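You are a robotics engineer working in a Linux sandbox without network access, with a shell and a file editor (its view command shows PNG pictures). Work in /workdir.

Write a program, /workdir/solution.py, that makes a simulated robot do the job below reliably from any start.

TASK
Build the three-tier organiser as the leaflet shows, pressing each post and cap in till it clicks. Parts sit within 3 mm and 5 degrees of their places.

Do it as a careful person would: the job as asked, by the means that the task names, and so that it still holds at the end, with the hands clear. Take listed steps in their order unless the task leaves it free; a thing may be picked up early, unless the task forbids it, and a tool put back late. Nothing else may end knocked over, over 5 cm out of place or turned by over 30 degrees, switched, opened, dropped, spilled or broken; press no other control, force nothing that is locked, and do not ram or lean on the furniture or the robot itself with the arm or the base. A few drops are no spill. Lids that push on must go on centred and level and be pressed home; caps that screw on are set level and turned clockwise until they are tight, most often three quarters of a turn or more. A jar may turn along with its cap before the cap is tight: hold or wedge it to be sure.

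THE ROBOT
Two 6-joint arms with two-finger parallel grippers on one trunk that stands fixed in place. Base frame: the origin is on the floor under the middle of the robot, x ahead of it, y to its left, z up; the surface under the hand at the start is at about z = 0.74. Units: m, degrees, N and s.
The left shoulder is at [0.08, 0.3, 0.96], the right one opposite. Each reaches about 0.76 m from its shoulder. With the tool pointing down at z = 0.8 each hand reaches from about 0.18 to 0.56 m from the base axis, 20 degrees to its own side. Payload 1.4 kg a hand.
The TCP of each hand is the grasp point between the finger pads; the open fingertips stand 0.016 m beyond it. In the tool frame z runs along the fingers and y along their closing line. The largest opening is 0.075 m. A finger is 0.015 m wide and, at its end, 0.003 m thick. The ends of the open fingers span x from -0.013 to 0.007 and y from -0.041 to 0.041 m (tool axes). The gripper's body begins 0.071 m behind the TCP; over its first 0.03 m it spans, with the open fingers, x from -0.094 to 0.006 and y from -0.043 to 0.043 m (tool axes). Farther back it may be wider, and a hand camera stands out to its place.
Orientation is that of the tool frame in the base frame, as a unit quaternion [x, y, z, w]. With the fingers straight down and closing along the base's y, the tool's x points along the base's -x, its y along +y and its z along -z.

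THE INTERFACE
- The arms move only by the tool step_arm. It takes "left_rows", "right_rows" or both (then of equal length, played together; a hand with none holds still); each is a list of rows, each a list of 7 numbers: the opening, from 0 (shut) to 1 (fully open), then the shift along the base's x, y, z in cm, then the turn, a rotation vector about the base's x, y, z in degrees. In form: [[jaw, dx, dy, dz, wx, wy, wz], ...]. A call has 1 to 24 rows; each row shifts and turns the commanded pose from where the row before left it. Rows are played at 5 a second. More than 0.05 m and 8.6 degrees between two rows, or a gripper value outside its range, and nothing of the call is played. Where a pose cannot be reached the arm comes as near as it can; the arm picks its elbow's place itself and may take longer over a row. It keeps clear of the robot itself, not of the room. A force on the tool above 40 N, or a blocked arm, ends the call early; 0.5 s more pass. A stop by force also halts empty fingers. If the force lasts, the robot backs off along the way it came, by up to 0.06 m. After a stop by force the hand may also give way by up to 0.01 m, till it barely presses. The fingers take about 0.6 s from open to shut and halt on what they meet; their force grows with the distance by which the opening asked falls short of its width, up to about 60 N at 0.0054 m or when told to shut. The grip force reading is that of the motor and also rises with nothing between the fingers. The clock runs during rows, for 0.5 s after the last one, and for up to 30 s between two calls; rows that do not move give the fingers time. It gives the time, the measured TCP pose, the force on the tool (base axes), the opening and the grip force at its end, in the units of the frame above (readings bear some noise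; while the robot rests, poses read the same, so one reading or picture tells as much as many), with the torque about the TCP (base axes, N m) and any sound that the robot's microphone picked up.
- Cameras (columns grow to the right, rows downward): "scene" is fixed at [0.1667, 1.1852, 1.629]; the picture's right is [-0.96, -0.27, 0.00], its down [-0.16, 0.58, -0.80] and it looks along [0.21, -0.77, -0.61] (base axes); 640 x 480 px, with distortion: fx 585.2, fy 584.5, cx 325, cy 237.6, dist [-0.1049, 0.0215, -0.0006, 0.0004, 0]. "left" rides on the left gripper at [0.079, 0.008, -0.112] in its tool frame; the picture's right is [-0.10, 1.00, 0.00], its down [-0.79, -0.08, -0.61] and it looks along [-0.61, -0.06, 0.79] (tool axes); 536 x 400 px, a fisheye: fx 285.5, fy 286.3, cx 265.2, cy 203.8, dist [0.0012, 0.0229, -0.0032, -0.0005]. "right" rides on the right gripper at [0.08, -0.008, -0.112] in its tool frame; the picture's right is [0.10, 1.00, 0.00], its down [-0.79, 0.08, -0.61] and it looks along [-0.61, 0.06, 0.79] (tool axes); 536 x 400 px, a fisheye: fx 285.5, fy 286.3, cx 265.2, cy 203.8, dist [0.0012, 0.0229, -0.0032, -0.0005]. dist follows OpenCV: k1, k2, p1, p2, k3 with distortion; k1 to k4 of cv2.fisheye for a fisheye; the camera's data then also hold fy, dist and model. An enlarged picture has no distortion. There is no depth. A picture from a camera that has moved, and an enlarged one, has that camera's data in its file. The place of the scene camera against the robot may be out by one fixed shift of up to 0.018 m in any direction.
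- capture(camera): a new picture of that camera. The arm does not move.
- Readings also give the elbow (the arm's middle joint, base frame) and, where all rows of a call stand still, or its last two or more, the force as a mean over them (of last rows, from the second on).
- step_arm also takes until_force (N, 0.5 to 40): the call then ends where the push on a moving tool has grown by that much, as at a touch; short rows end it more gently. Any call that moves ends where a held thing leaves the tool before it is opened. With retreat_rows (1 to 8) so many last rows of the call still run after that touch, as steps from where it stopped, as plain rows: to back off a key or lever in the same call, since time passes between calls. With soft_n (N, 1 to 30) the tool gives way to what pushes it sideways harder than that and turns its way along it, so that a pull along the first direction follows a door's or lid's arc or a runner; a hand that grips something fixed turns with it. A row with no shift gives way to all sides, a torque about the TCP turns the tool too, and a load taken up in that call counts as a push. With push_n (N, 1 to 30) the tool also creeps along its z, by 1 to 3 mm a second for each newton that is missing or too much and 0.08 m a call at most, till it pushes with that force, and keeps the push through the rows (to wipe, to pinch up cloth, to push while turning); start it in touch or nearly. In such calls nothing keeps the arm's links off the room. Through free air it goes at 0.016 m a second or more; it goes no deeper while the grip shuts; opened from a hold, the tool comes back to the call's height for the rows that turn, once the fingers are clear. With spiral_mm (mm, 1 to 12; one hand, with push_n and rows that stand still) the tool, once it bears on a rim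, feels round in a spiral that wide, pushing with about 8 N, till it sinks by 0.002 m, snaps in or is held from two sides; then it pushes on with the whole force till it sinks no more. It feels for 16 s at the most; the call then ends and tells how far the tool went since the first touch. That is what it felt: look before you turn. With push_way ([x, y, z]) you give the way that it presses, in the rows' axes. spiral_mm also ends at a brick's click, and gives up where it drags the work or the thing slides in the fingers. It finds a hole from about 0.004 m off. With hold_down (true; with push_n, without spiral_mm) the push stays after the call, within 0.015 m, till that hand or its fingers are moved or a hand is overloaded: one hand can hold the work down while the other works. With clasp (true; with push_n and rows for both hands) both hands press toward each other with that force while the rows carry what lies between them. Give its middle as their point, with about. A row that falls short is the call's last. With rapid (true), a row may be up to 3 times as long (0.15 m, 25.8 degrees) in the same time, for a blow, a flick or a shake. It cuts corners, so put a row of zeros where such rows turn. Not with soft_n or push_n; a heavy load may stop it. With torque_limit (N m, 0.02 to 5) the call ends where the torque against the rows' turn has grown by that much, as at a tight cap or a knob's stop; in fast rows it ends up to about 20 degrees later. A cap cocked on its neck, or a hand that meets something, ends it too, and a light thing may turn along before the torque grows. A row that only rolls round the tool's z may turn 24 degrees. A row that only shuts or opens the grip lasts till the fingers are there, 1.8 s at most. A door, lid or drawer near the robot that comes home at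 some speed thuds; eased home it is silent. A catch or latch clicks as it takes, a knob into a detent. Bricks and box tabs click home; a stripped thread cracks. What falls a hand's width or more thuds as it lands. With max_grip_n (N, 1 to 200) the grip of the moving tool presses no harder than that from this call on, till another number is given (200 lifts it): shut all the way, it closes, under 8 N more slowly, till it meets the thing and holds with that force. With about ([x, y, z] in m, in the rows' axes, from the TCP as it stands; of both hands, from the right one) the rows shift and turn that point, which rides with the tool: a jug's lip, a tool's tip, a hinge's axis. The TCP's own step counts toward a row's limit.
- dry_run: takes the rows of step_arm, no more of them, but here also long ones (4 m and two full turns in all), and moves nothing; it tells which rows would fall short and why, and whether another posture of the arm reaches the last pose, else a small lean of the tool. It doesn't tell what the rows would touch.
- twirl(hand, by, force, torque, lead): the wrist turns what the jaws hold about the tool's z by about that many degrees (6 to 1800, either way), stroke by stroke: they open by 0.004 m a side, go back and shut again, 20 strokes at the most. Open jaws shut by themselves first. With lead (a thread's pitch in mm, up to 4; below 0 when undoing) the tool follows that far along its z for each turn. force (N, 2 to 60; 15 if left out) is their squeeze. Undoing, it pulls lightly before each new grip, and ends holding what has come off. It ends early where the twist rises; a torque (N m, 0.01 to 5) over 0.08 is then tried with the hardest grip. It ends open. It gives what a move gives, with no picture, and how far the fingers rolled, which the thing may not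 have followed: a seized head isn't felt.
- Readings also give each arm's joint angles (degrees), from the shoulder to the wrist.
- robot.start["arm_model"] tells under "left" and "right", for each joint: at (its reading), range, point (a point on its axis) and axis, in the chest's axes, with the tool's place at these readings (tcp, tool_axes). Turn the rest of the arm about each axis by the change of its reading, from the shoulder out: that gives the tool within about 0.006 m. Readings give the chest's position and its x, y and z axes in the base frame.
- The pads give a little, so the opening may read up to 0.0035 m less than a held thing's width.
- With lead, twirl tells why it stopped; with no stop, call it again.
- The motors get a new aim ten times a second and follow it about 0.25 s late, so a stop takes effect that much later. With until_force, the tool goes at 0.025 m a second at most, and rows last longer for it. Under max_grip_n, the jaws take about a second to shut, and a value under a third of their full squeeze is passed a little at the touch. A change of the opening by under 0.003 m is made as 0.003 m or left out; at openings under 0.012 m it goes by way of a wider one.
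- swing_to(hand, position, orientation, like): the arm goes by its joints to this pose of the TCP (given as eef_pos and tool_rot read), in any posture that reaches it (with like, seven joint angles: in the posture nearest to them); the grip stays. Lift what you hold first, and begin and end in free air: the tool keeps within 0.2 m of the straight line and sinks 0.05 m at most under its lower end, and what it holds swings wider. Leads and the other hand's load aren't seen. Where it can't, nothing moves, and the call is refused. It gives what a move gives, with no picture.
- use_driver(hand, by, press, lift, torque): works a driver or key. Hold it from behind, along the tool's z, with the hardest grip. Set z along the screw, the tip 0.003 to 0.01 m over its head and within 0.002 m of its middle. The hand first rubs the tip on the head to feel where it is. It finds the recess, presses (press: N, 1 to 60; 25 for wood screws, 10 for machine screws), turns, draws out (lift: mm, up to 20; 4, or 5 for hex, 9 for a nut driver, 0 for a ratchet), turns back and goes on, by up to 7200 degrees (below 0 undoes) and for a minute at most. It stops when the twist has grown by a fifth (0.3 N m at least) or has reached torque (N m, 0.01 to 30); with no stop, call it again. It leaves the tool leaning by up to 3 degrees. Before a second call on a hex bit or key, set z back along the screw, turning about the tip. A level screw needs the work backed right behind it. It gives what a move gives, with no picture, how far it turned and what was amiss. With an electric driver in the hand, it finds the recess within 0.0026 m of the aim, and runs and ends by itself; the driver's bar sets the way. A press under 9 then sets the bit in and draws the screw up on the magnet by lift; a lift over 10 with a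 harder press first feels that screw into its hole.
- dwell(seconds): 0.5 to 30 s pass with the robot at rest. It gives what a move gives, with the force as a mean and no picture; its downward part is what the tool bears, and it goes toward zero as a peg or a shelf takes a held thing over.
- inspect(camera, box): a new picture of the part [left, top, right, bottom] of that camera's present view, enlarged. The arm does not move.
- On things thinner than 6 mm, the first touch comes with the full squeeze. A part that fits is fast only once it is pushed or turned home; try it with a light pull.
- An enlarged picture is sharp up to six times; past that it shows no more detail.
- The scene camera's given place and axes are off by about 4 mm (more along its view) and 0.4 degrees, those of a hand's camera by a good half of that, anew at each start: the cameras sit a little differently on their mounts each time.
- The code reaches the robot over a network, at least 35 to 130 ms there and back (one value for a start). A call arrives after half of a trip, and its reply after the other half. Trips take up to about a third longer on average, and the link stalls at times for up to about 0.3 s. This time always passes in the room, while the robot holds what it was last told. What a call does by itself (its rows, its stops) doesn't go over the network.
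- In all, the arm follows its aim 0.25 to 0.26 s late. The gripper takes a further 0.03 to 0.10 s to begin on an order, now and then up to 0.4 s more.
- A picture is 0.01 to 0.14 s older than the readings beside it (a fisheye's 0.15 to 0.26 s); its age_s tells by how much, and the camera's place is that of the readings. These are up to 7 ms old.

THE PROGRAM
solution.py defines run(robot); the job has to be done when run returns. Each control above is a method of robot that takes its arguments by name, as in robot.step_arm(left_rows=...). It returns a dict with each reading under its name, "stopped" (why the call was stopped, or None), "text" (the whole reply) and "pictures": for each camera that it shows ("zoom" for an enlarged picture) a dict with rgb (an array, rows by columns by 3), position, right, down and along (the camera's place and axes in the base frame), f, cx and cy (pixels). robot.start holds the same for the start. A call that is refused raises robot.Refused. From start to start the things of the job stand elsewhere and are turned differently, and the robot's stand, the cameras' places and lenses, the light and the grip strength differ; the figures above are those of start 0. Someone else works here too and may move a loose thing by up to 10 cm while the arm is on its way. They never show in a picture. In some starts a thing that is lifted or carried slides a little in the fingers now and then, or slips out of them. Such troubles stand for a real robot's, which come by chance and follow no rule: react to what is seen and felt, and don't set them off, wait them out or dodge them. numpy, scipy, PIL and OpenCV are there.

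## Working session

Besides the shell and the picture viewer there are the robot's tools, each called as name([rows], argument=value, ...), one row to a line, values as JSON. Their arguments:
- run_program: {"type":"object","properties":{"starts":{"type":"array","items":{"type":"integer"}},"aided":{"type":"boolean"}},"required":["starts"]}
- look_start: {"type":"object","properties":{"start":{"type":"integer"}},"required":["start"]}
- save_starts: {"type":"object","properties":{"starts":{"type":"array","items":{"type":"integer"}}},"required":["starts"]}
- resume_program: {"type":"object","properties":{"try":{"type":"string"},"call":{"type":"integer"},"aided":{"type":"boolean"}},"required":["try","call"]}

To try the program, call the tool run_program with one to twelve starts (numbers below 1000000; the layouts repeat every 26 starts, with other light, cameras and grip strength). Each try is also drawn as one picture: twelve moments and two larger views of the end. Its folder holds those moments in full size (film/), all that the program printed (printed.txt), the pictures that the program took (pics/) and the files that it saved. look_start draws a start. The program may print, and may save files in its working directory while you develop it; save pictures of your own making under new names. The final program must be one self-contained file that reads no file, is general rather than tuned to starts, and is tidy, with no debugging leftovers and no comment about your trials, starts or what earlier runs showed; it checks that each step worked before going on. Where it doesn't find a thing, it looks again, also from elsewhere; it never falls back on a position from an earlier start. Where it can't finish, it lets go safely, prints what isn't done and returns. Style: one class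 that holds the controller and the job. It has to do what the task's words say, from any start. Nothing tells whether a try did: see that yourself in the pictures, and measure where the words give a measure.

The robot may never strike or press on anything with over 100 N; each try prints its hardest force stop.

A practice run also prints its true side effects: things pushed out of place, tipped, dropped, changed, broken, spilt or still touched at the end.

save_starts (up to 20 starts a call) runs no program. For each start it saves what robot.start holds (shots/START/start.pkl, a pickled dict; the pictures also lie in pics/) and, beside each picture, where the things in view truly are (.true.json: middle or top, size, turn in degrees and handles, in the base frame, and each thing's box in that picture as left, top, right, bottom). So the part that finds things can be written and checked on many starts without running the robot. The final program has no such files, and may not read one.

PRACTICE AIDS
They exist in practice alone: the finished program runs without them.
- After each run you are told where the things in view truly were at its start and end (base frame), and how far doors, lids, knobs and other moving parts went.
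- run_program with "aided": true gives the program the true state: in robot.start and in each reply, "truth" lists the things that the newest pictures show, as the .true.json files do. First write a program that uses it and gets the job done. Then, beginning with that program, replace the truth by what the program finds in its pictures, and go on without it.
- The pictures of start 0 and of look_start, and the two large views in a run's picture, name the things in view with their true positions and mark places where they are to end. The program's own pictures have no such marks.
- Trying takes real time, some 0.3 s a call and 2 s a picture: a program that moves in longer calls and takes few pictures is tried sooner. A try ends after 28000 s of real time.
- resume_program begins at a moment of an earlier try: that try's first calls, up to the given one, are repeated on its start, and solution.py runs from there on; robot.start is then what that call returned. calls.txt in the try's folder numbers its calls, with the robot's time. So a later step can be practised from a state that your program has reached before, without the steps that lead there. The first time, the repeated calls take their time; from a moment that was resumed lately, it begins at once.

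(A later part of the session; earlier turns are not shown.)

```bash
cd /workdir && cat src/g_see.py src/h_move.py
```

```text
    # ------------------------------------------------------------ seeing

    def picture(self, name):
        return self.reading["pictures"][name]

    def capture(self, hand):
        self.reading["pictures"] = self.call("capture", camera=hand)["pictures"]
        view = View(self.picture(hand))
        rows, columns = np.mgrid[:view.height, :view.width]
        view.usable[np.hypot(columns - view.centre[0], rows - view.centre[1]) > 1.08 * view.focal[0]] = 0
        self.lens[hand] = view
        return view

    def zoom(self, hand, points, margin=0.008):
        """An enlarged picture of points in the base frame; None if the camera cannot see there."""
        lens = self.lens[hand]
        points = apply(inverse(self.camera(hand)), np.reshape(points, (-1, 3)))
        pixels = lens.project(points)
        pad = lens.focal[0] * margin / np.linalg.norm(points, axis=1).min()
        size = np.array([lens.width, lens.height])
        low, high = np.clip(pixels.min(0) - pad, 0, size), np.clip(pixels.max(0) + pad, 0, size)
        if (high - low).min() < 8:
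            return None
        grow = np.maximum(70 - (high - low), 0) / 2
        box = np.r_[np.maximum(low - grow, 0), np.minimum(high + grow, size)]
        self.reading["pictures"] = self.call("inspect", camera=hand, box=[int(v) for v in box])["pictures"]
        return View(self.picture("zoom"))

    def in_the_way(self, hand, *apart_from):
        """Shapes that can hide something, with their poses in the hand's camera."""
        into = inverse(self.camera(hand))
        in_camera = inverse(self.calibration.camera_in_tool(hand))
        others = [(gripper_shape(self.reading[hand + "_opening"]), in_camera)]
        if self.held[hand] and self.held[hand] not in apart_from:
            others.append((self.held[hand].shape, in_camera @ self.held[hand].pose))
        return others + [(thing.shape, into @ thing.pose) for thing in self.things if thing not in apart_from]

    def find_fingers(self, hand):
        """Measures where the camera sits against the fingers."""
        opening = self.reading[hand + "_opening"]
        view = self.zoom(hand, apply(self.tool(hand), [[0.007, side * (opening / 2 + 0.02), z]
                                                       for side in (-1, 1) for z in (FINGERTIP, -0.035)]))
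        shape, mount = gripper_shape(opening), self.calibration.mounts[hand]
        shape.boxes = shape.boxes[:0]
        fit = Fit(view, shape, inverse(mount), spread(0.003, 0.2), 0.008, -np.ones(3))
        note("fingers", hand, round(fit.score, 2), (mount @ fit.pose)[:3, 3] * 1000)
        if fit.score > 0.5:
            self.calibration.finger_shift[hand] = (mount @ fit.pose)[:3, 3]
        return fit.score > 0.5

    def colours(self, hand, view):
        """Colour maps of a picture; the gripper and what it holds are marked as unusable."""
        for shape, pose in self.in_the_way(hand, *self.things):
            view.usable[silhouette(view, shape, pose, 0.003)] = 0
        chart = Chart(view, self.camera(hand), TABLE)
        points = Chart.points(TABLE)
        likely = chart.seen & (np.abs(points[..., 0] - 0.5) < 0.2) & (np.abs(points[..., 1]) < 0.6)
        likely = likely if likely.sum() > min(300, 0.3 * chart.seen.sum()) else chart.seen
        if likely.sum() < 50:
            return None
        table = np.zeros(view.usable.shape, bool)
        table[tuple(np.round(chart.pixels[likely]).astype(int).T[::-1])] = True
        red = np.log((view.rgb[..., 0] + 8) / (view.rgb[..., 1] + 8))
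        warm = np.percentile(red[table], 75)
        return colour_maps(view, table & (np.abs(red - warm) < 0.05))

    def all(self, kind):
        return [thing for thing in self.things if thing.kind == kind]

    def thing(self, kind):
        return next(iter(self.all(kind)), None)

    def top_tray(self):
        return [part.kind for part in [self.base] + self.built if part.kind in TRAYS][-1]

    def forget(self, thing):
        self.things.remove(thing)
        self.last_seen.append(thing.middle)

    def locate(self, hand, thing, seen):
        """Takes a thing's pose from what a hand's camera sees, and keeps the sighting for better calibrations."""
        thing.sighting = hand, self.joints(hand), seen
        thing.pose = self.camera(hand) @ seen
        return thing

    def add(self, thing):
        self.things.append(thing)
        half = np.array(FOOTPRINT[thing.kind]) / 2 if thing.kind not in LENGTH else np.zeros(2)
        self.ground += [(thing.middle + thing.pose[:3, :2] @ (half * [i, j]))[:2] for i in (-1, 1) for j in (-1, 1)]
        return thing

    def shown_share(self, hand, view, thing, twin=None):
        """How much of a thing's edges the picture can show."""
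        pose = inverse(self.camera(hand)) @ thing.pose
        shown = view.outline(thing.shape, pose, self.in_the_way(hand, thing, twin))[4].sum()
        return shown / thing.shape.edges(inverse(pose)[:3, 3])[3].sum()

    def sight_tray(self, hand, view, tray, reach):
        """Fits a tray that rests on the table and lets the calibration learn from it; tells whether it was found."""
        camera, q = self.camera(hand), self.joints(hand)
        start = inverse(camera) @ tray.pose
        distance = np.linalg.norm(start[:3, 3])
        if distance > TRAY_RANGE:
            return False
        tilt = 0.6 if self.sightings[hand] > 3 else 3.0
        fit = fit_tray(view, tray.kind, start, resting_prior(tray.pose, 0.015, 6, 0.004 * tilt, tilt), reach,
                       self.in_the_way(hand, tray), self.crown if tray is self.base and self.built else None)
        note("sight", tray.kind, round(fit.score, 2), round(fit.count), (self.camera(hand) @ fit.pose - tray.pose)[:3, 3] * 1000)
        found = camera @ fit.pose
        glimpse = fit.count > 40 and fit.score > 0.57 and apart(found, tray.pose)[0] < 0.007 and reach < 0.009
        if not glimpse and (fit.score < np.interp(distance, [0.35, 0.5], [0.48, 0.57]) or fit.count < 90):
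            return False
        if angle_between(found[:3, 2], Z) > 3 * tilt + 1:
            return False
        if not self.calibration.observe(hand, q, tray.kind, fit):
            self.calibration.place_tray(tray.kind, found)
            if not self.calibration.observe(hand, q, tray.kind, fit):
                if fit.score < 0.65 or fit.count < 250:
                    return False
                note("REMARK recalibrating", hand)
                self.calibration.loosen_arm(hand, 0.5)
                if not self.calibration.observe(hand, q, tray.kind, fit):
                    return False
        self.sightings[hand] += 1
        tray.pose, tray.doubtful = self.camera(hand) @ fit.pose, False
        return True

    def look_for_trays(self, hand, view, maps):
        for kind in TRAYS:
            if any(part.kind == kind for part in self.built) or any(t and t.kind == kind for t in self.held.values()):
                continue
            known = self.thing(kind)
            if known:
                known.pose = self.calibration.tray(kind)
                if self.shown_share(hand, view, known) < 0.4 or self.sight_tray(hand, view, known, 0.01):
                    continue
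            top = self.top_tray() if known is self.base and self.built else kind
            chart = Chart(view, self.camera(hand), TABLE + 0.015 + SEAT_HEIGHT.get(top, 0.0) * (top != kind))
            for _, x, y, yaw in chart.matches(chart.draw(maps[top]), kind, 0.3, 2, 0.07):
                tray = known or Thing(kind, None)
                before, tray.pose = tray.pose, tray_on_table(kind, x, y, yaw)
                if known:
                    tray.pose = tray_on_table(kind, x, y, yaw_of(before) + wrap(yaw - yaw_of(before), 180))
                else:
                    self.calibration.place_tray(kind, tray.pose)
                if self.sight_tray(hand, view, tray, 0.014):
                    if not known:
                        self.add(tray)
                    break
                tray.pose = before

    def look_for_holders(self, hand, view, maps):
        """The holes give a holder's place up to their pitch; its ends settle the rest."""
        camera = self.camera(hand)
        chart = Chart(view, camera, TABLE + 0.018)
        layer = chart.draw(np.maximum(maps["holder"], 0.6 * (1 - maps["bare"])))
        posts = cv2.morphologyEx(np.uint8(maps["cream"] > 0.5), cv2.MORPH_OPEN, np.ones((5, 5)))
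        clear = view.without(cv2.dilate(posts, np.ones((3, 3))))
        patch = np.array([(x, y, 0) for x in (0.008, 0.014, 0.02) for y in (-0.018, -0.012, 0.012, 0.018)])

        def ends(pose):
            return sum(side * (2 * layer - chart.seen)[Chart.cells(apply(pose, end * (0.14 * X - side * patch)))].mean()
                       for end in (-1, 1) for side in (-1, 1))

        for _, x, y, yaw in chart.matches(layer, "holder", 0.3, 3, 0.13):
            holder = Thing("holder", resting_pose("holder", "upright", x, y, yaw))
            known = next((t for t in self.all("holder") if np.linalg.norm(t.middle - holder.middle) < 0.16), None)
            if self.shown_share(hand, view, holder, known) < 0.5 or self.coverage(hand, view, maps["holder"], holder,
                                                                                 known)[0] < 0.15:
                continue

            def fitted(pose, reach):
                return Fit(clear, holder.shape, inverse(camera) @ pose, resting_prior(pose, 0.02, 6, 0.003), reach,
                           TINTS["holder"], self.in_the_way(hand, known))

            fit = max((fitted(holder.pose @ frame(None, slide * X), 0.012) for slide in (0, -0.016, 0.016)),
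                      key=lambda f: f.score)
            pose = max((camera @ fit.pose @ frame(None, i * HOLDER_PITCH * X) for i in range(-2, 3)), key=ends)
            fit = fitted(pose, 0.005)
            holder.pose = camera @ fit.pose
            bare, share = self.coverage(hand, view, maps["bare"], holder, known)
            if fit.score > 0.45 and fit.count > 45 and ends(pose) > 1.0 and bare < 0.15 and share > 0.5:
                self.locate(hand, known or self.add(holder), fit.pose)

    def coverage(self, hand, view, layer, thing, twin=None):
        """Mean of a colour map over what the picture shows of a thing, and the share that it shows."""
        into = inverse(self.camera(hand))
        mask = silhouette(view, thing.shape, into @ thing.pose)
        middle = view.project(apply(into, thing.middle))
        if len(rows) < 12 or not view.shows(middle, 8)[0]:
            return 0.0, 0.0
        pick = self.random.choice(len(rows), min(len(rows), 200), replace=False)
        rows, columns = rows[pick], columns[pick]
        points = view.rays(np.column_stack([columns, rows])) * (np.linalg.norm(apply(into, thing.middle)) - 0.012)
        shown = view.usable[rows, columns] > 0
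        for shape, pose in self.in_the_way(hand, thing, twin):
            shown &= ~shape.hides(inverse(pose)[:3, 3], apply(inverse(pose), points), 0.002)
        return (float(layer[rows[shown], columns[shown]].mean()) if shown.any() else 0.0), float(shown.mean())

    def look_for_standing_posts(self, hand, view, maps):
        camera = self.camera(hand)
        for holder in self.all("holder"):
            for hole in sorted(apply(holder.pose, HOLDER_HOLES), key=lambda p: np.linalg.norm(p - camera[:3, 3])):
                if any(t.kind in POST_LENGTH and np.linalg.norm(t.pose[:2, 3] - hole[:2]) < 0.02 for t in self.things):
                    continue
                post = Thing("long", frame(None, hole - PEG * Z))
                cream, share = self.coverage(hand, view, maps["cream"], post)
                if cream > 0.6 and share > 0.6:
                    fit = Fit(view, post.shape, inverse(camera) @ post.pose, spread([0.003, 0.003, 0.002], 1.5),
                              0.005, TINTS["cream"], self.in_the_way(hand))
                    if fit.score > 0.45:
                        self.add(self.locate(hand, post, fit.pose))

    def identify(self, hand, view, guesses):
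        """The small part, among guessed ones, that fits an enlarged picture best."""
        camera, others = self.camera(hand), self.in_the_way(hand)
        maps = self.colours(hand, view)
        best, best_score = None, 0.0
        for guess in guesses if maps else ():
            fit = fit_part(view, guess.shape, inverse(camera) @ guess.pose,
                           resting_prior(guess.pose, 0.01, 12, 0.001), 0.012, others, 1)
            self.locate(hand, guess, fit.pose)
            cream, share = self.coverage(hand, view, maps["cream"], guess)
            score = fit.score if cream > 0.4 and share > 0.6 and fit.count > 20 else 0.0
            if score > best_score:
                best, best_score = guess, score
        return best if best_score > 0.5 else None

    def look_for_loose_parts(self, hand, view, maps):
        camera = self.camera(hand)
        cream = maps["cream"].copy()
        for thing in self.things:
            if thing.kind in LENGTH or thing.kind == "cream":
                cream[silhouette(view, thing.shape, inverse(camera) @ thing.pose, 0.004)] = 0
        chart = Chart(view, camera, TABLE + 0.012)
        layer = chart.draw(cream)
        for kind in ("short", "cap"):
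            for _, x, y, yaw in chart.matches(layer, kind, 0.55, 6, 0.02 if kind == "cap" else 0.028):
                cell = Chart.cells(np.array([x, y]))
                if layer[cell] < 0.3 or self.clutter[cell] < 0 or math.hypot(*(camera[:2, 3] - [x, y])) > 0.36:
                    continue
                guesses = likenesses(kind, x, y, yaw)
                close = self.zoom(hand, apply(guesses[0].pose, [0 * Z, LENGTH[guesses[0].kind] * Z]), 0.028)
                part = close and self.identify(hand, close, guesses)
                if part and all(np.linalg.norm(t.middle - part.middle) > 0.015 for t in self.things):
                    self.add(part)
                    layer *= 1 - chart.draw(silhouette(view, part.shape, inverse(camera) @ part.pose, 0.005))

    def look(self, hand):
        """Updates the picture of the table from where the hand is."""
        view = self.capture(hand)
        maps = self.colours(hand, view)
        if not maps:
            return
        self.look_for_trays(hand, view, maps)
        if self.sightings[hand] < 2:
            return
        for thing in [t for t in self.things if t is not self.base]:
            if thing.kind in TRAYS:
                thing.pose = self.calibration.tray(thing.kind)
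            elif thing.sighting:
                thing.pose = self.calibration.camera(*thing.sighting[:2]) @ thing.sighting[2]
            bare, share = self.coverage(hand, view, maps["bare"], thing)
            if bare > 0.75 and share > 0.7 and thing.kind != "holder":
                note("gone", thing.kind, thing.middle)
                self.forget(thing)
        self.look_for_holders(hand, view, maps)
        self.look_for_standing_posts(hand, view, maps)
        self.look_for_loose_parts(hand, view, maps)
        chart = Chart(view, self.camera(hand), TABLE)
        self.white += chart.draw(maps["white"])
        self.bare += chart.draw(np.maximum(maps["bare"], maps["cream"] * (1 - maps["white"])))
        for tray in (thing for thing in self.things if thing.kind in TRAYS):
            self.white *= site_gap(tray.pose, Chart.points(TABLE).reshape(-1, 3)).reshape(Chart.SIZE) > 0.012
        blocked = np.uint8((self.white > 0.5 + 2 * self.bare) & (Chart.points(TABLE)[..., 0] > 0.58))
        blocked = cv2.morphologyEx(cv2.morphologyEx(blocked, cv2.MORPH_OPEN, np.ones((3, 3))),
                                   cv2.MORPH_CLOSE, np.ones((15, 15)))
        self.clutter = Chart.CELL * (cv2.distanceTransform(1 - blocked, cv2.DIST_L2, 3)
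                                     - cv2.distanceTransform(blocked, cv2.DIST_L2, 3))

    def survey(self):
        """Looks over the whole table with each hand in turn."""
        for hand in HANDS[::-1]:
            self.park(OTHER[hand])
            self.set_opening(hand, 0.03)
            measured = self.find_fingers(hand)
            for outlook in OUTLOOKS:
                self.travel(hand, outlook)
                measured = measured or self.find_fingers(hand)
                self.look(hand)

    def missing(self):
        """The kinds of part of which fewer are known than are still needed."""
        needed = {kind: (1 if kind in TRAYS else 4) - sum(part.kind == kind for part in self.built) for kind in NAMES}
        return [kind for kind in NAMES if sum(not thing.doubtful for thing in self.all(kind)) < needed[kind]]

    def best_outlook(self, hand, interest):
        """A posture from which the hand's camera sees much that is of interest: worth, joints, spots seen."""
        q = self.random.uniform([-50, -15, 45, 0, 55, -100], [65, 50, 125, 0, 125, 100], (300, 6))
        q[:, 3] = 180 - q[:, 1] - q[:, 2] - self.random.uniform(-35, 30, len(q))
        height = self.calibration.tools(hand, q)[:, 2, 3] - TABLE
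        q = q[(joint_room(q) > 3) & (height > 0.1) & (height < 0.3)]
        options, lens = [(0.0, None, None)], self.lens[hand]
        for posture in q[self.clearance(hand, q, 0.02) > 0.035]:
            camera = self.calibration.camera(hand, posture)
            points, eye = apply(inverse(camera), SPOTS), camera[:3, 3]
            seen = lens.shows(lens.project(points), 25) & (points[:, 2] > 0.05)
            seen &= np.linalg.norm(SPOTS[:, :2] - eye[:2], axis=1) < min(0.3, 1.1 * (eye[2] - TABLE))
            for shape, pose in [(gripper_shape(0.02), self.calibration.tools(hand, posture)[0])] + [
                    (tray.shape, tray.pose) for tray in self.all("cream") if not tray.doubtful]:
                seen[seen] = ~shape.hides(apply(inverse(pose), eye), apply(inverse(pose), SPOTS[seen]), 0.004)
            options.append((interest @ seen, posture, seen))
        return max(options, key=lambda option: option[0])

    def search(self, looks):
        """Looks from new places, first near where things were last seen, until nothing is missing."""
        interest = np.where(np.abs(SPOTS[:, 0] - 0.47) < 0.25, 0.05, 0.015)
        for place in self.last_seen:
            interest = interest + np.exp(-(np.linalg.norm((SPOTS - place)[:, :2], axis=1) / 0.12) ** 2)
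        for _ in range(looks):
            if not self.missing():
                break
            (_, posture, seen), hand = max(((self.best_outlook(hand, interest), hand) for hand in HANDS),
                                           key=lambda option: option[0][0])
            note("search", self.missing(), hand, posture)
            if posture is not None:
                interest = interest * np.where(seen, 0.25, 1.0)
                self.park(OTHER[hand])
                self.set_opening(hand, 0.02)
                self.travel(hand, posture)
                self.look(hand)
        self.last_seen = self.last_seen if self.missing() else []

    # ------------------------------------------------------------ keeping clear

    def arm_balls(self, hand, path, opening, load=None):
        """Centres (n, m, 3) and radii of balls that fill the forearm, the gripper and its load."""
        balls = gripper_balls(hand, round(opening, 3)).copy()
        balls[:, 3] += 0.035 * np.linalg.norm(balls[:, :3] - FINGERTIP * Z, axis=1)
        if load:
            part = part_balls(load.kind)
            balls = np.vstack([balls, np.column_stack([apply(load.pose, part[:, :3]), part[:, 3]])])
        tools = self.calibration.tools(hand, path)
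        centres = balls[:, :3] @ tools[:, :3, :3].transpose(0, 2, 1) + tools[:, None, :3, 3]
        elbow, wrist, hub, outward = self.calibration.links(hand, path)
        arm = [(elbow + share * (wrist - elbow), 0.05) for share in (0.4, 0.6, 0.8, 1.0)]
        arm += [(hub + 0.052 * outward, 0.042), (hub + 0.075 * outward, 0.042),
                ((hub + wrist) / 2 + 0.04 * outward, 0.045)]
        return (np.concatenate([centres, np.stack([centre for centre, _ in arm], 1)], 1),
                np.r_[balls[:, 3], [radius for _, radius in arm]])

    def room(self, centres, radii, apart_from=(), horizon=0.04):
        """How far each ball is from the nearest thing on the table, up to a horizon."""
        gaps = np.where(centres[:, 2] < TABLE + 0.3, self.clutter[Chart.cells(centres)], 1.0) - radii
        for thing in self.things:
            if thing not in apart_from:
                local = apply(inverse(thing.pose), centres)
                low, high = thing.shape.bounds()
                near = np.maximum(low - local, local - high).max(1) < radii + horizon
                gaps[near] = np.minimum(gaps[near], thing.shape.gap(local[near]) - radii[near])
        return np.minimum(gaps, horizon)

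    def clearance(self, hand, path, opening, load=None, apart_from=(), other_arm=False):
        """The least distance between the arm and the room for each joint vector."""
        centres, radii = self.arm_balls(hand, np.reshape(path, (-1, 6)), opening, load)
        count, radii = len(centres), np.tile(radii, len(centres))
        centres = centres.reshape(-1, 3)
        gaps = np.minimum(self.room(centres, radii, apart_from), centres[:, 2] - radii - TABLE)
        near = centres[:, 0] < 0.28
        gaps[near] = np.minimum(gaps[near], CHEST.gap(centres[near]) - radii[near])
        if other_arm:
            other = OTHER[hand]
            theirs, sizes = self.arm_balls(other, self.joints(other)[None], self.opening[other], self.held[other])
            gaps = np.minimum(gaps, cKDTree(theirs[0]).query(centres, distance_upper_bound=0.2)[0] - radii - 0.055)
        return gaps.reshape(count, -1).min(1)

    def rise(self, hand, q, height):
        """Joint vectors that lift the tool straight up from a posture, as far as the arm can."""
        tool = self.calibration.tools(hand, q[None])[0]
        path = self.calibration.solve(hand, np.array([shifted(tool, i * height / 5 * Z) for i in range(1, 6)]))
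        return np.vstack([q, path[np.cumprod(joint_room(path) > min(joint_room(q), 0) - 2) * height > 0]])

    def lift(self, hand, height):
        self.follow(hand, self.rise(hand, self.joints(hand), height), rest=1)

    def route(self, hand, goal):
        """Joint vectors from where the arm is to a goal, arching over what is in the way."""
        start = self.joints(hand)
        ends = self.clearance(hand, [start, goal], self.opening[hand], self.held[hand], other_arm=True)
        ways = [(height, np.array([0, -back, fold, 0, 0, 0.0])) for height in (0.0, 0.04, 0.08) for back, fold in ARCHES]
        ways += zip(self.random.uniform(0, 0.1, 60), self.random.normal([0, -15, 0, 0, 0, 0], [18, 12, 14, 18, 18, 10], (60, 6)))
        best, best_spare = None, -1.0
        for height, detour in ways:
            up, down = (self.rise(hand, q, height * (gap < 0.035)) for q, gap in zip((start, goal), ends))
            share = 0.5 - 0.5 * np.cos(np.linspace(0, math.pi, 120))[:, None]
            arch = up[-1] + share * (down[-1] - up[-1]) + np.sin(math.pi * share) ** 0.7 * detour
            path = np.clip(np.vstack([up, arch, down[::-1]]), np.min([LOW, start, goal], 0), np.max([HIGH, start, goal], 0))
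            way = np.r_[0, np.cumsum(np.abs(np.diff(path, axis=0)) @ JOINT_LEVERS)]
            marks = np.linspace(0, way[-1], int(way[-1] / 0.02) + 3)
            path = np.column_stack([np.interp(marks, way, column) for column in path.T])
            growth = 0.1 * np.maximum(marks - height, 0)
            need = np.minimum(0.025, np.minimum(ends[0] + growth, ends[1] + growth[::-1]) - 0.003)
            gaps = self.clearance(hand, path, self.opening[hand], self.held[hand], other_arm=True)
            spare = np.where(gaps > np.minimum(need, 0.008), gaps - need, -1.0).min()
            if spare > best_spare:
                keep = (np.arange(len(path)) % (2 if self.held[hand] else 3) == 1) | (gaps < 0.025)
                keep[0], keep[-2:] = False, True
                best, best_spare = path[keep], spare
            if spare >= 0:
                break
        if best is None:
            raise Trouble(f"the {hand} arm has no free way")
        return best

    def travel(self, hand, goal):
        if np.abs(goal - self.joints(hand)).max() > 1.0:
            self.follow(hand, self.route(hand, goal), rest=1)

    def approach(self, hand, pose):
        goal = self.calibration.solve(hand, pose[None])[0]
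        if joint_room(goal) < -6:
            raise Trouble(f"the {hand} arm cannot reach there")
        self.travel(hand, goal)

    def park(self, hand):
        self.travel(hand, PARKED)
```

```bash
cd /workdir && cat src/i_plan.py src/j_handle.py
```

```text
    # ------------------------------------------------------------ planning

    def reaches(self, hand, kind, poses, building=False):
        """For each grasp, the tool's poses at a part in any of some poses, and what each would cost."""
        grasps = np.array([grasp.pose for grasp in GRASPS[kind]])
        turned = (np.array(poses)[:, None] @ symmetries(kind)).reshape(-1, 4, 4)
        tools = turned[None] @ grasps[:, None]
        flat = tools.reshape(-1, 4, 4)
        cost = np.full(len(flat), np.inf)
        halves = np.repeat([grasp.opening / 2 + 0.003 for grasp in GRASPS[kind]], len(turned))
        lowest = (flat[:, 2, 3] - np.abs(flat[:, 2, 1]) * halves
                  + (flat[:, 2, [0, 2]] @ np.array(GRIPPER_OUTLINE).T).min(1))
        fit = (flat[:, 2, 2] < -0.3) & (lowest > TABLE - 0.001)
        q = self.calibration.solve(hand, flat[fit])
        above = [frame(None, (0.035 if building else HOVER) * Z) @ flat[fit]]
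        above += [outlooks(kind, flat[fit], poses[0][:3, 3])] if building else []
        cost[fit] = np.max([strain(q)] + [strain(self.calibration.solve(hand, poses)) for poses in above], 0)
        if building and kind in LENGTH:
            cost[fit] += pressing_cost(hand, q)
        for failed_hand, failed in self.setbacks:
            near = np.linalg.norm(flat[:, :3, 3] - failed[:3, 3], axis=1) < 0.045
            alike = (flat[:, :3, :3] * failed[:3, :3]).sum((1, 2)) > 1 + 2 * math.cos(math.radians(20))
            cost += near * (0.3 + 1.5 * (hand == failed_hand) * alike)
        return tools, cost.reshape(tools.shape[:2])

    def free_reach(self, hand, part, grasp, tools, costs, limit):
        """The cheapest of some tool poses that the gripper can come down to and shut at, with its cost."""
        best, best_cost = None, limit
        for index in np.argsort(costs):
            if costs[index] >= best_cost:
                break
            path = self.calibration.solve(hand, np.array([shifted(tools[index], h * Z) for h in (0, 0.02, 0.045)]))
            centres, radii = self.arm_balls(hand, path, grasp.opening)
            centres, radii = centres.reshape(-1, 3), np.tile(radii, 3)
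            shut, sizes = self.arm_balls(hand, path[:1], 0.0)
            own = part.shape.gap(apply(grasp.pose @ inverse(tools[index]), centres)) - radii
            gap = min(self.room(centres, radii, (part,), 0.01).min(), self.room(shut[0], sizes, (part,), 0.01).min(),
                      own.min() + 0.003, self.clearance(hand, path, grasp.opening, None, self.things).min() + 0.002)
            cost = costs[index] + (max(0.007 - gap, 0) / 0.004) ** 2
            if gap > 0.001 - self.slack and cost < best_cost:
                best, best_cost = tools[index], cost
        return best, best_cost

    def plan(self, part, targets, building, limit=np.inf):
        """The best way to bring a part to one of some poses without setting it down; None if there is none."""
        best = None
        for hand in HANDS:
            picks, pick_costs = self.reaches(hand, part.kind, [part.pose])
            if np.isinf(pick_costs).all():
                continue
            places, place_costs = self.reaches(hand, part.kind, targets, building)
            own = np.array([g.cost if g.firm or not building else np.inf for g in GRASPS[part.kind]])
            bounds = own + pick_costs.min(1) + place_costs.min(1)
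            for i in np.argsort(bounds):
                if bounds[i] >= limit:
                    break
                grasp, spare = GRASPS[part.kind][i], limit - own[i]
                pick, cost = self.free_reach(hand, part, grasp, picks[i], pick_costs[i], spare - place_costs[i].min())
                if pick is not None:
                    place, more = self.free_reach(hand, part, grasp, places[i], place_costs[i], spare - cost)
                    if place is not None:
                        limit = own[i] + cost + more
                        best = Move(hand, part, grasp, pick, place, limit, building)
        return best

    def on_table(self, points, margin):
        """Whether points lie within the part of the table that things were found on."""
        hull = cv2.convexHull(np.float32(self.ground))
        return all(cv2.pointPolygonTest(hull, (float(p[0]), float(p[1])), True) > margin for p in points)

    def spacing(self, kind, pose, apart_from, horizon):
        """How far a part in some pose would be from the nearest other thing."""
        balls = part_balls(kind)
        return self.room(apply(pose, balls[:, :3]), balls[:, 3], apart_from, horizon).min()

    def neighbours(self, kind):
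        """The other loose parts that lie close to a part of this kind, the nearest first."""
        gaps = {thing: min(thing.shape.gap(apply(inverse(thing.pose) @ part.pose, part_balls(kind)[:, :3])).min()
                           for part in self.all(kind))
                for thing in self.things if thing.kind in SEAT_HEIGHT and thing.kind != kind}
        return sorted((thing for thing in gaps if gaps[thing] < 0.04), key=gaps.get)

    def free_spots(self, part, count):
        """Resting poses for a part on free stretches of the table, each with a cost for crowding."""
        spots = []
        for _ in range(12 * count):
            x, y, yaw = self.random.uniform([0.24, -0.62, 0], [0.66, 0.62, 360])
            attitude = self.random.choice([part.attitude, "upright", "lying", "propped"]) if part.kind == "cap" else "lying"
            pose = resting_pose(part.kind, attitude, x, y, yaw)
            if part.attitude == "inverted" and attitude != "inverted":
                pose = resting_pose(part.kind, "lying", x, y, yaw) @ TIPPED
            points = apply(pose, part_balls(part.kind)[:, :3])
            if not self.on_table(points[:4] if part.kind in TRAYS else points[:2], 0.004 if part.kind in TRAYS else 0.02):
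                continue
            gap = self.spacing(part.kind, pose, (part,), 0.05)
            if gap > 0.018 and site_gap(self.site, points).min() > SITE_MARGIN + 0.015:
                spots.append((pose, (0.05 - gap) * 30))
                if len(spots) == count:
                    break
        return spots

    def seats(self, kind):
        """Poses, in the cream tray's frame, that still wait for a part of this kind."""
        seats = [frame(None, spot + SEAT_HEIGHT[kind] * Z) for spot in ([0 * Z] if kind in TRAYS else SOCKETS)]
        return [seat for seat in seats if all(apart(seat, part.pose)[0] > 0.005 for part in self.built)]

    def targets(self, part):
        return [self.site] if part is self.base else [self.site @ seat for seat in self.seats(part.kind)]

    @contextlib.contextmanager
    def foreseeing(self, part, pose=None, peers=False):
        """Within this, a part has been laid down in some pose, and the organiser is built up to it."""
        things, start = self.things, part.pose
        if part is not self.base:
            tower, order = Thing("cream", self.site), list(SEAT_HEIGHT)
            tower.shape, below = self.base.shape, order[:order.index(part.kind)]
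            for kind in below + [part.kind] * peers:
                for seat in self.seats(kind):
                    tower.shape = tower.shape.joined(SHAPES[kind], seat[:3, 3])
            self.things = [tower] + [t for t in things if t is not self.base and t.kind not in below]
        if pose is not None:
            part.pose = pose
            part.come_to_rest()
        try:
            yield
        finally:
            self.things, part.pose = things, start

    def plan_by_stages(self, part, limit=np.inf):
        """The first of two moves that bring a part to its place by way of the table."""
        best = None
        for pose, crowding in self.free_spots(part, 90):
            first = self.plan(part, [pose], False, limit - crowding - 1.0)
            if first:
                with self.foreseeing(part, pose):
                    second = self.plan(part, self.targets(part), part is not self.base, limit - crowding - first.cost)
                if second:
                    best, limit = first, first.cost + second.cost + crowding
        if best:
            best.cost = limit
        return best

    def plan_rescue(self):
        """A move that fetches a part which the growing organiser would cut off."""
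        for part in self.things:
            if part.kind in SEAT_HEIGHT and not part.vetted:
                part.vetted = True
                now = self.plan(part, [part.pose], False)
                with self.foreseeing(part, peers=True):
                    later = now and self.plan(part, [part.pose], False, now.cost + 4.0)
                move = now and not later and (self.plan_by_stages(part) or self.plan_aside(part))
                if move:
                    return move
        return None

    def plan_aside(self, part):
        """A move that puts a part on a free spot, best where it is easy to take again."""
        best, limit = None, np.inf
        for pose, crowding in self.free_spots(part, 60):
            awkward = crowding + 12 * min(np.linalg.norm(pose[:2, 3] - [0.42, 0.25 * side]) for side in (-1, 1))
            move = self.plan(part, [pose], False, limit - awkward)
            if move:
                best, limit = move, move.cost + awkward
        return best

    def plan_release(self, hand):
        """A move that puts what a hand holds on a free spot, or a tray back where it stood."""
        part, grasp = self.held[hand], self.grip[hand]
        index, best, limit = GRASPS[part.kind].index(grasp), None, np.inf
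        spots = self.free_spots(part, 80) + ([(self.calibration.tray(part.kind), 0.0)] if part.kind in TRAYS else [])
        for pose, crowding in spots:
            far = crowding + 4 * np.linalg.norm(pose[:2, 3] - [0.42, 0.25 * SIDE[hand]])
            tools, costs = self.reaches(hand, part.kind, [shifted(pose, 0.005 * Z)])
            place, cost = self.free_reach(hand, part, grasp, tools[index], costs[index], limit - far)
            if place is not None:
                best, limit = Move(hand, part, grasp, None, place, cost), cost + far
        return best

    def in_the_site(self, site):
        return [thing for thing in self.things if thing.kind in LENGTH and not self.in_holder(thing)
                and site_gap(site, apply(thing.pose, part_balls(thing.kind)[:, :3])).min() < SITE_MARGIN]

    def in_holder(self, post):
        return any(np.linalg.norm(apply(holder.pose, HOLDER_HOLES)[:, :2] - post.pose[:2, 3], axis=1).min() < 0.012
                   for holder in self.things if holder.kind == "holder") and post.attitude == "upright"

    def choose_site(self):
        """Where to build: both arms must reach all four sockets, and little should be in the way."""
        fixed = [thing for thing in self.things if thing is self.base or thing.kind in LENGTH]
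        sites = [self.base.pose] + [tray_on_table("cream", x, y, yaw) for x in np.arange(0.33, 0.55, 0.012)
                                    for y in np.arange(-0.12, 0.121, 0.015) for yaw in range(0, 180, 15)]
        rated = []
        for site in sites:
            sockets = apply(site, SOCKETS)
            far = np.array([np.linalg.norm((sockets - arm_base(hand))[:, :2], axis=1).max() for hand in HANDS])
            rated.append((((np.maximum(far - 0.5, 0) / 0.035) ** 2).sum() + (site is not self.base.pose) * 1.0, site))
        best, limit = self.base.pose, np.inf
        for cost, site in sorted(rated, key=lambda pair: pair[0]):
            if cost >= limit:
                break
            if site is not self.base.pose:
                if not self.on_table(apply(site, SOCKETS), 0.0):
                    continue
                gap = self.spacing("cream", site, fixed, 0.04)
                cost += ((0.04 - gap) / 0.02) ** 2 if gap > 0.012 else np.inf
            cost += 1.2 * len(self.in_the_site(site))
            if cost < limit:
                best, limit = site, cost
        return best

    # ------------------------------------------------------------ taking and setting down

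    def close_look(self, hand, shape, pose, margin):
        low, high = shape.bounds()
        return self.zoom(hand, apply(pose, np.stack(np.meshgrid(*zip(low, high)), -1).reshape(-1, 3)), margin)

    def relocate(self, hand, part, reach):
        """Measures a loose part anew from where the hand is, and tries whether it rests in another way."""
        if part.kind in TRAYS:
            return self.sight_tray(hand, self.capture(hand), part, reach)
        view, camera = self.close_look(hand, part.shape, part.pose, reach + 0.004), self.camera(hand)
        if view is None:
            return False
        guesses = [part.pose] + (part.other_poses() if reach > 0.007 and not self.in_holder(part) else [])
        fits = [fit_part(view, part.shape, inverse(camera) @ guess, resting_prior(guess, reach, 10, 0.0015, 1.5),
                         reach, self.in_the_way(hand, part)) for guess in guesses]
        fit = max(fits, key=lambda f: f.score + 0.08 * (f is fits[0]))
        note("relocate", part.kind, part.attitude, round(fits[0].score, 2), fits.index(fit), round(fit.score, 2), round(fit.count), ((camera @ fit.pose) - part.pose)[:3, 3] * 1000)
        if fit.score < 0.48 or fit.count < 18:
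            return False
        self.locate(hand, part, fit.pose)
        return True

    def confirm(self, hand, part, reach):
        """Makes sure that a loose part is where it is thought to be; if not, it has to be searched for."""
        if not self.relocate(hand, part, reach):
            if part is self.base:
                self.doubt_base()
            else:
                self.forget(part)
            raise Trouble(f"the {NAMES[part.kind]} is not where it was")

    def doubt_base(self):
        self.base.doubtful = True
        self.last_seen.append(self.base.middle)

    def holds(self, hand):
        return self.reading[hand + "_opening"] > 0.45 * self.grip[hand].width

    def inspect_load(self, hand, reach=0.006):
        """Measures how the held part sits in the fingers; tells whether it could be made out."""
        part, mount = self.held[hand], self.calibration.camera_in_tool(hand)
        if not self.holds(hand):
            raise Trouble(f"the {NAMES[part.kind]} has left the fingers")
        view = self.close_look(hand, part.shape, self.tool(hand) @ part.pose, reach + 0.004)
        others, best = self.in_the_way(hand, part), None
        for shift, degrees in SLIDES:
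            guess = frame(spin(Y, degrees), shift) @ part.pose
            prior = held_prior(guess, [0.004, 0.001, 0.004], [1.5, 6.0, 1.5])
            fit = (fit_tray(view, part.kind, inverse(mount) @ guess, prior, reach, others) if part.kind in TRAYS
                   else fit_part(view, part.shape, inverse(mount) @ guess, prior, reach, others))
            best = fit if best is None or fit.score > best.score + 0.03 else best
            if best.score > 0.55:
                break
        note("load", part.kind, round(best.score, 2), round(best.count), (mount @ best.pose @ inverse(part.pose))[:3, 3] * 1000, np.degrees(turn_of(mount @ best.pose @ inverse(part.pose))))
        if best.score > 0.4:
            part.pose = mount @ best.pose
        return best.score > 0.4

    def pick(self, move):
        hand, part, grasp = move.hand, move.part, move.grasp
        self.park(OTHER[hand])
        self.set_opening(hand, grasp.opening)
        relative = inverse(part.pose) @ move.pick
        hover = max(HOVER, apply(part.pose, LENGTH.get(part.kind, 0.0) * Z)[2] - move.pick[2, 3] + 0.022)
        self.approach(hand, shifted(move.pick, hover * Z))
        for height, reach in ((hover - 0.012, 0.014), (0.024, 0.005)):
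            self.confirm(hand, part, reach)
            goal = part.pose @ relative
            distance, angle = apart(goal, move.pick)
            if distance > 0.02 or angle > 12:
                raise Trouble(f"the {NAMES[part.kind]} has moved")
            self.settle(hand, shifted(goal, height * Z), across=0.0016, along=0.004)
        self.creep(hand, shifted(goal, 0.005 * Z), 0.012)
        for _ in range(3):
            self.nudge(hand, goal, np.zeros(3), touching=True)
            miss = (self.tool(hand) - goal)[:3, 3]
            if miss[2] < 0.0015:
                break
        note("settled", miss * 1000)
        if miss[2] > 0.006 or abs(miss @ goal[:3, 1]) > 0.006:
            raise Trouble(f"the fingers did not get round the {NAMES[part.kind]}")
        seat = inverse(self.tool(hand)) @ part.pose
        width = self.set_opening(hand, 0.0)
        note("width", width, self.reading[hand + "_gripper_force"])
        if not 0.45 * grasp.width < width < grasp.width + 0.003:
            self.set_opening(hand, grasp.opening)
            raise Trouble(f"the fingers did not shut on the {NAMES[part.kind]}")
        self.things.remove(part)
        self.held[hand], self.grip[hand] = part, grasp
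        slip = apply(seat, relative[:3, 3]) * [1, 0, 1]
        part.pose = shifted(inverse(grasp.pose), slip + grasp.draw * Y)
        self.lift(hand, HOVER)
        self.inspect_load(hand)

    def release(self, hand):
        part = self.held[hand]
        part.pose = self.tool(hand) @ part.pose
        self.held[hand] = None
        self.set_opening(hand, self.grip[hand].opening)
        return part

    def withdraw(self, hand):
        self.nudge(hand, shifted(self.tool(hand), 0.008 * Z), np.zeros(3), touching=True)
        self.lift(hand, HOVER - 0.008)
        self.relax(hand)

    def lay_down(self, move):
        hand, part, target = move.hand, move.part, move.place @ inverse(move.grasp.pose)
        self.approach(hand, shifted(target @ inverse(part.pose), 0.04 * Z))
        self.inspect_load(hand)
        goal = target @ inverse(part.pose)
        self.settle(hand, shifted(goal, 0.012 * Z), across=0.003, along=0.003)
        self.glide(hand, shifted(goal, -0.002 * Z), 0.004, touching=True)
        for _ in range(2):
            if (self.tool(hand) - goal)[2, 3] > 0.001:
                self.nudge(hand, shifted(goal, -0.002 * Z), np.zeros(3), touching=True)
        self.ease(hand, np.zeros(3))
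        self.release(hand)
        part.pose, part.sighting = target, None
        part.come_to_rest()
        self.things.append(part)
        if part.kind in TRAYS:
            self.calibration.place_tray(part.kind, target)
        self.withdraw(hand)
        self.confirm(hand, part, 0.01)
```

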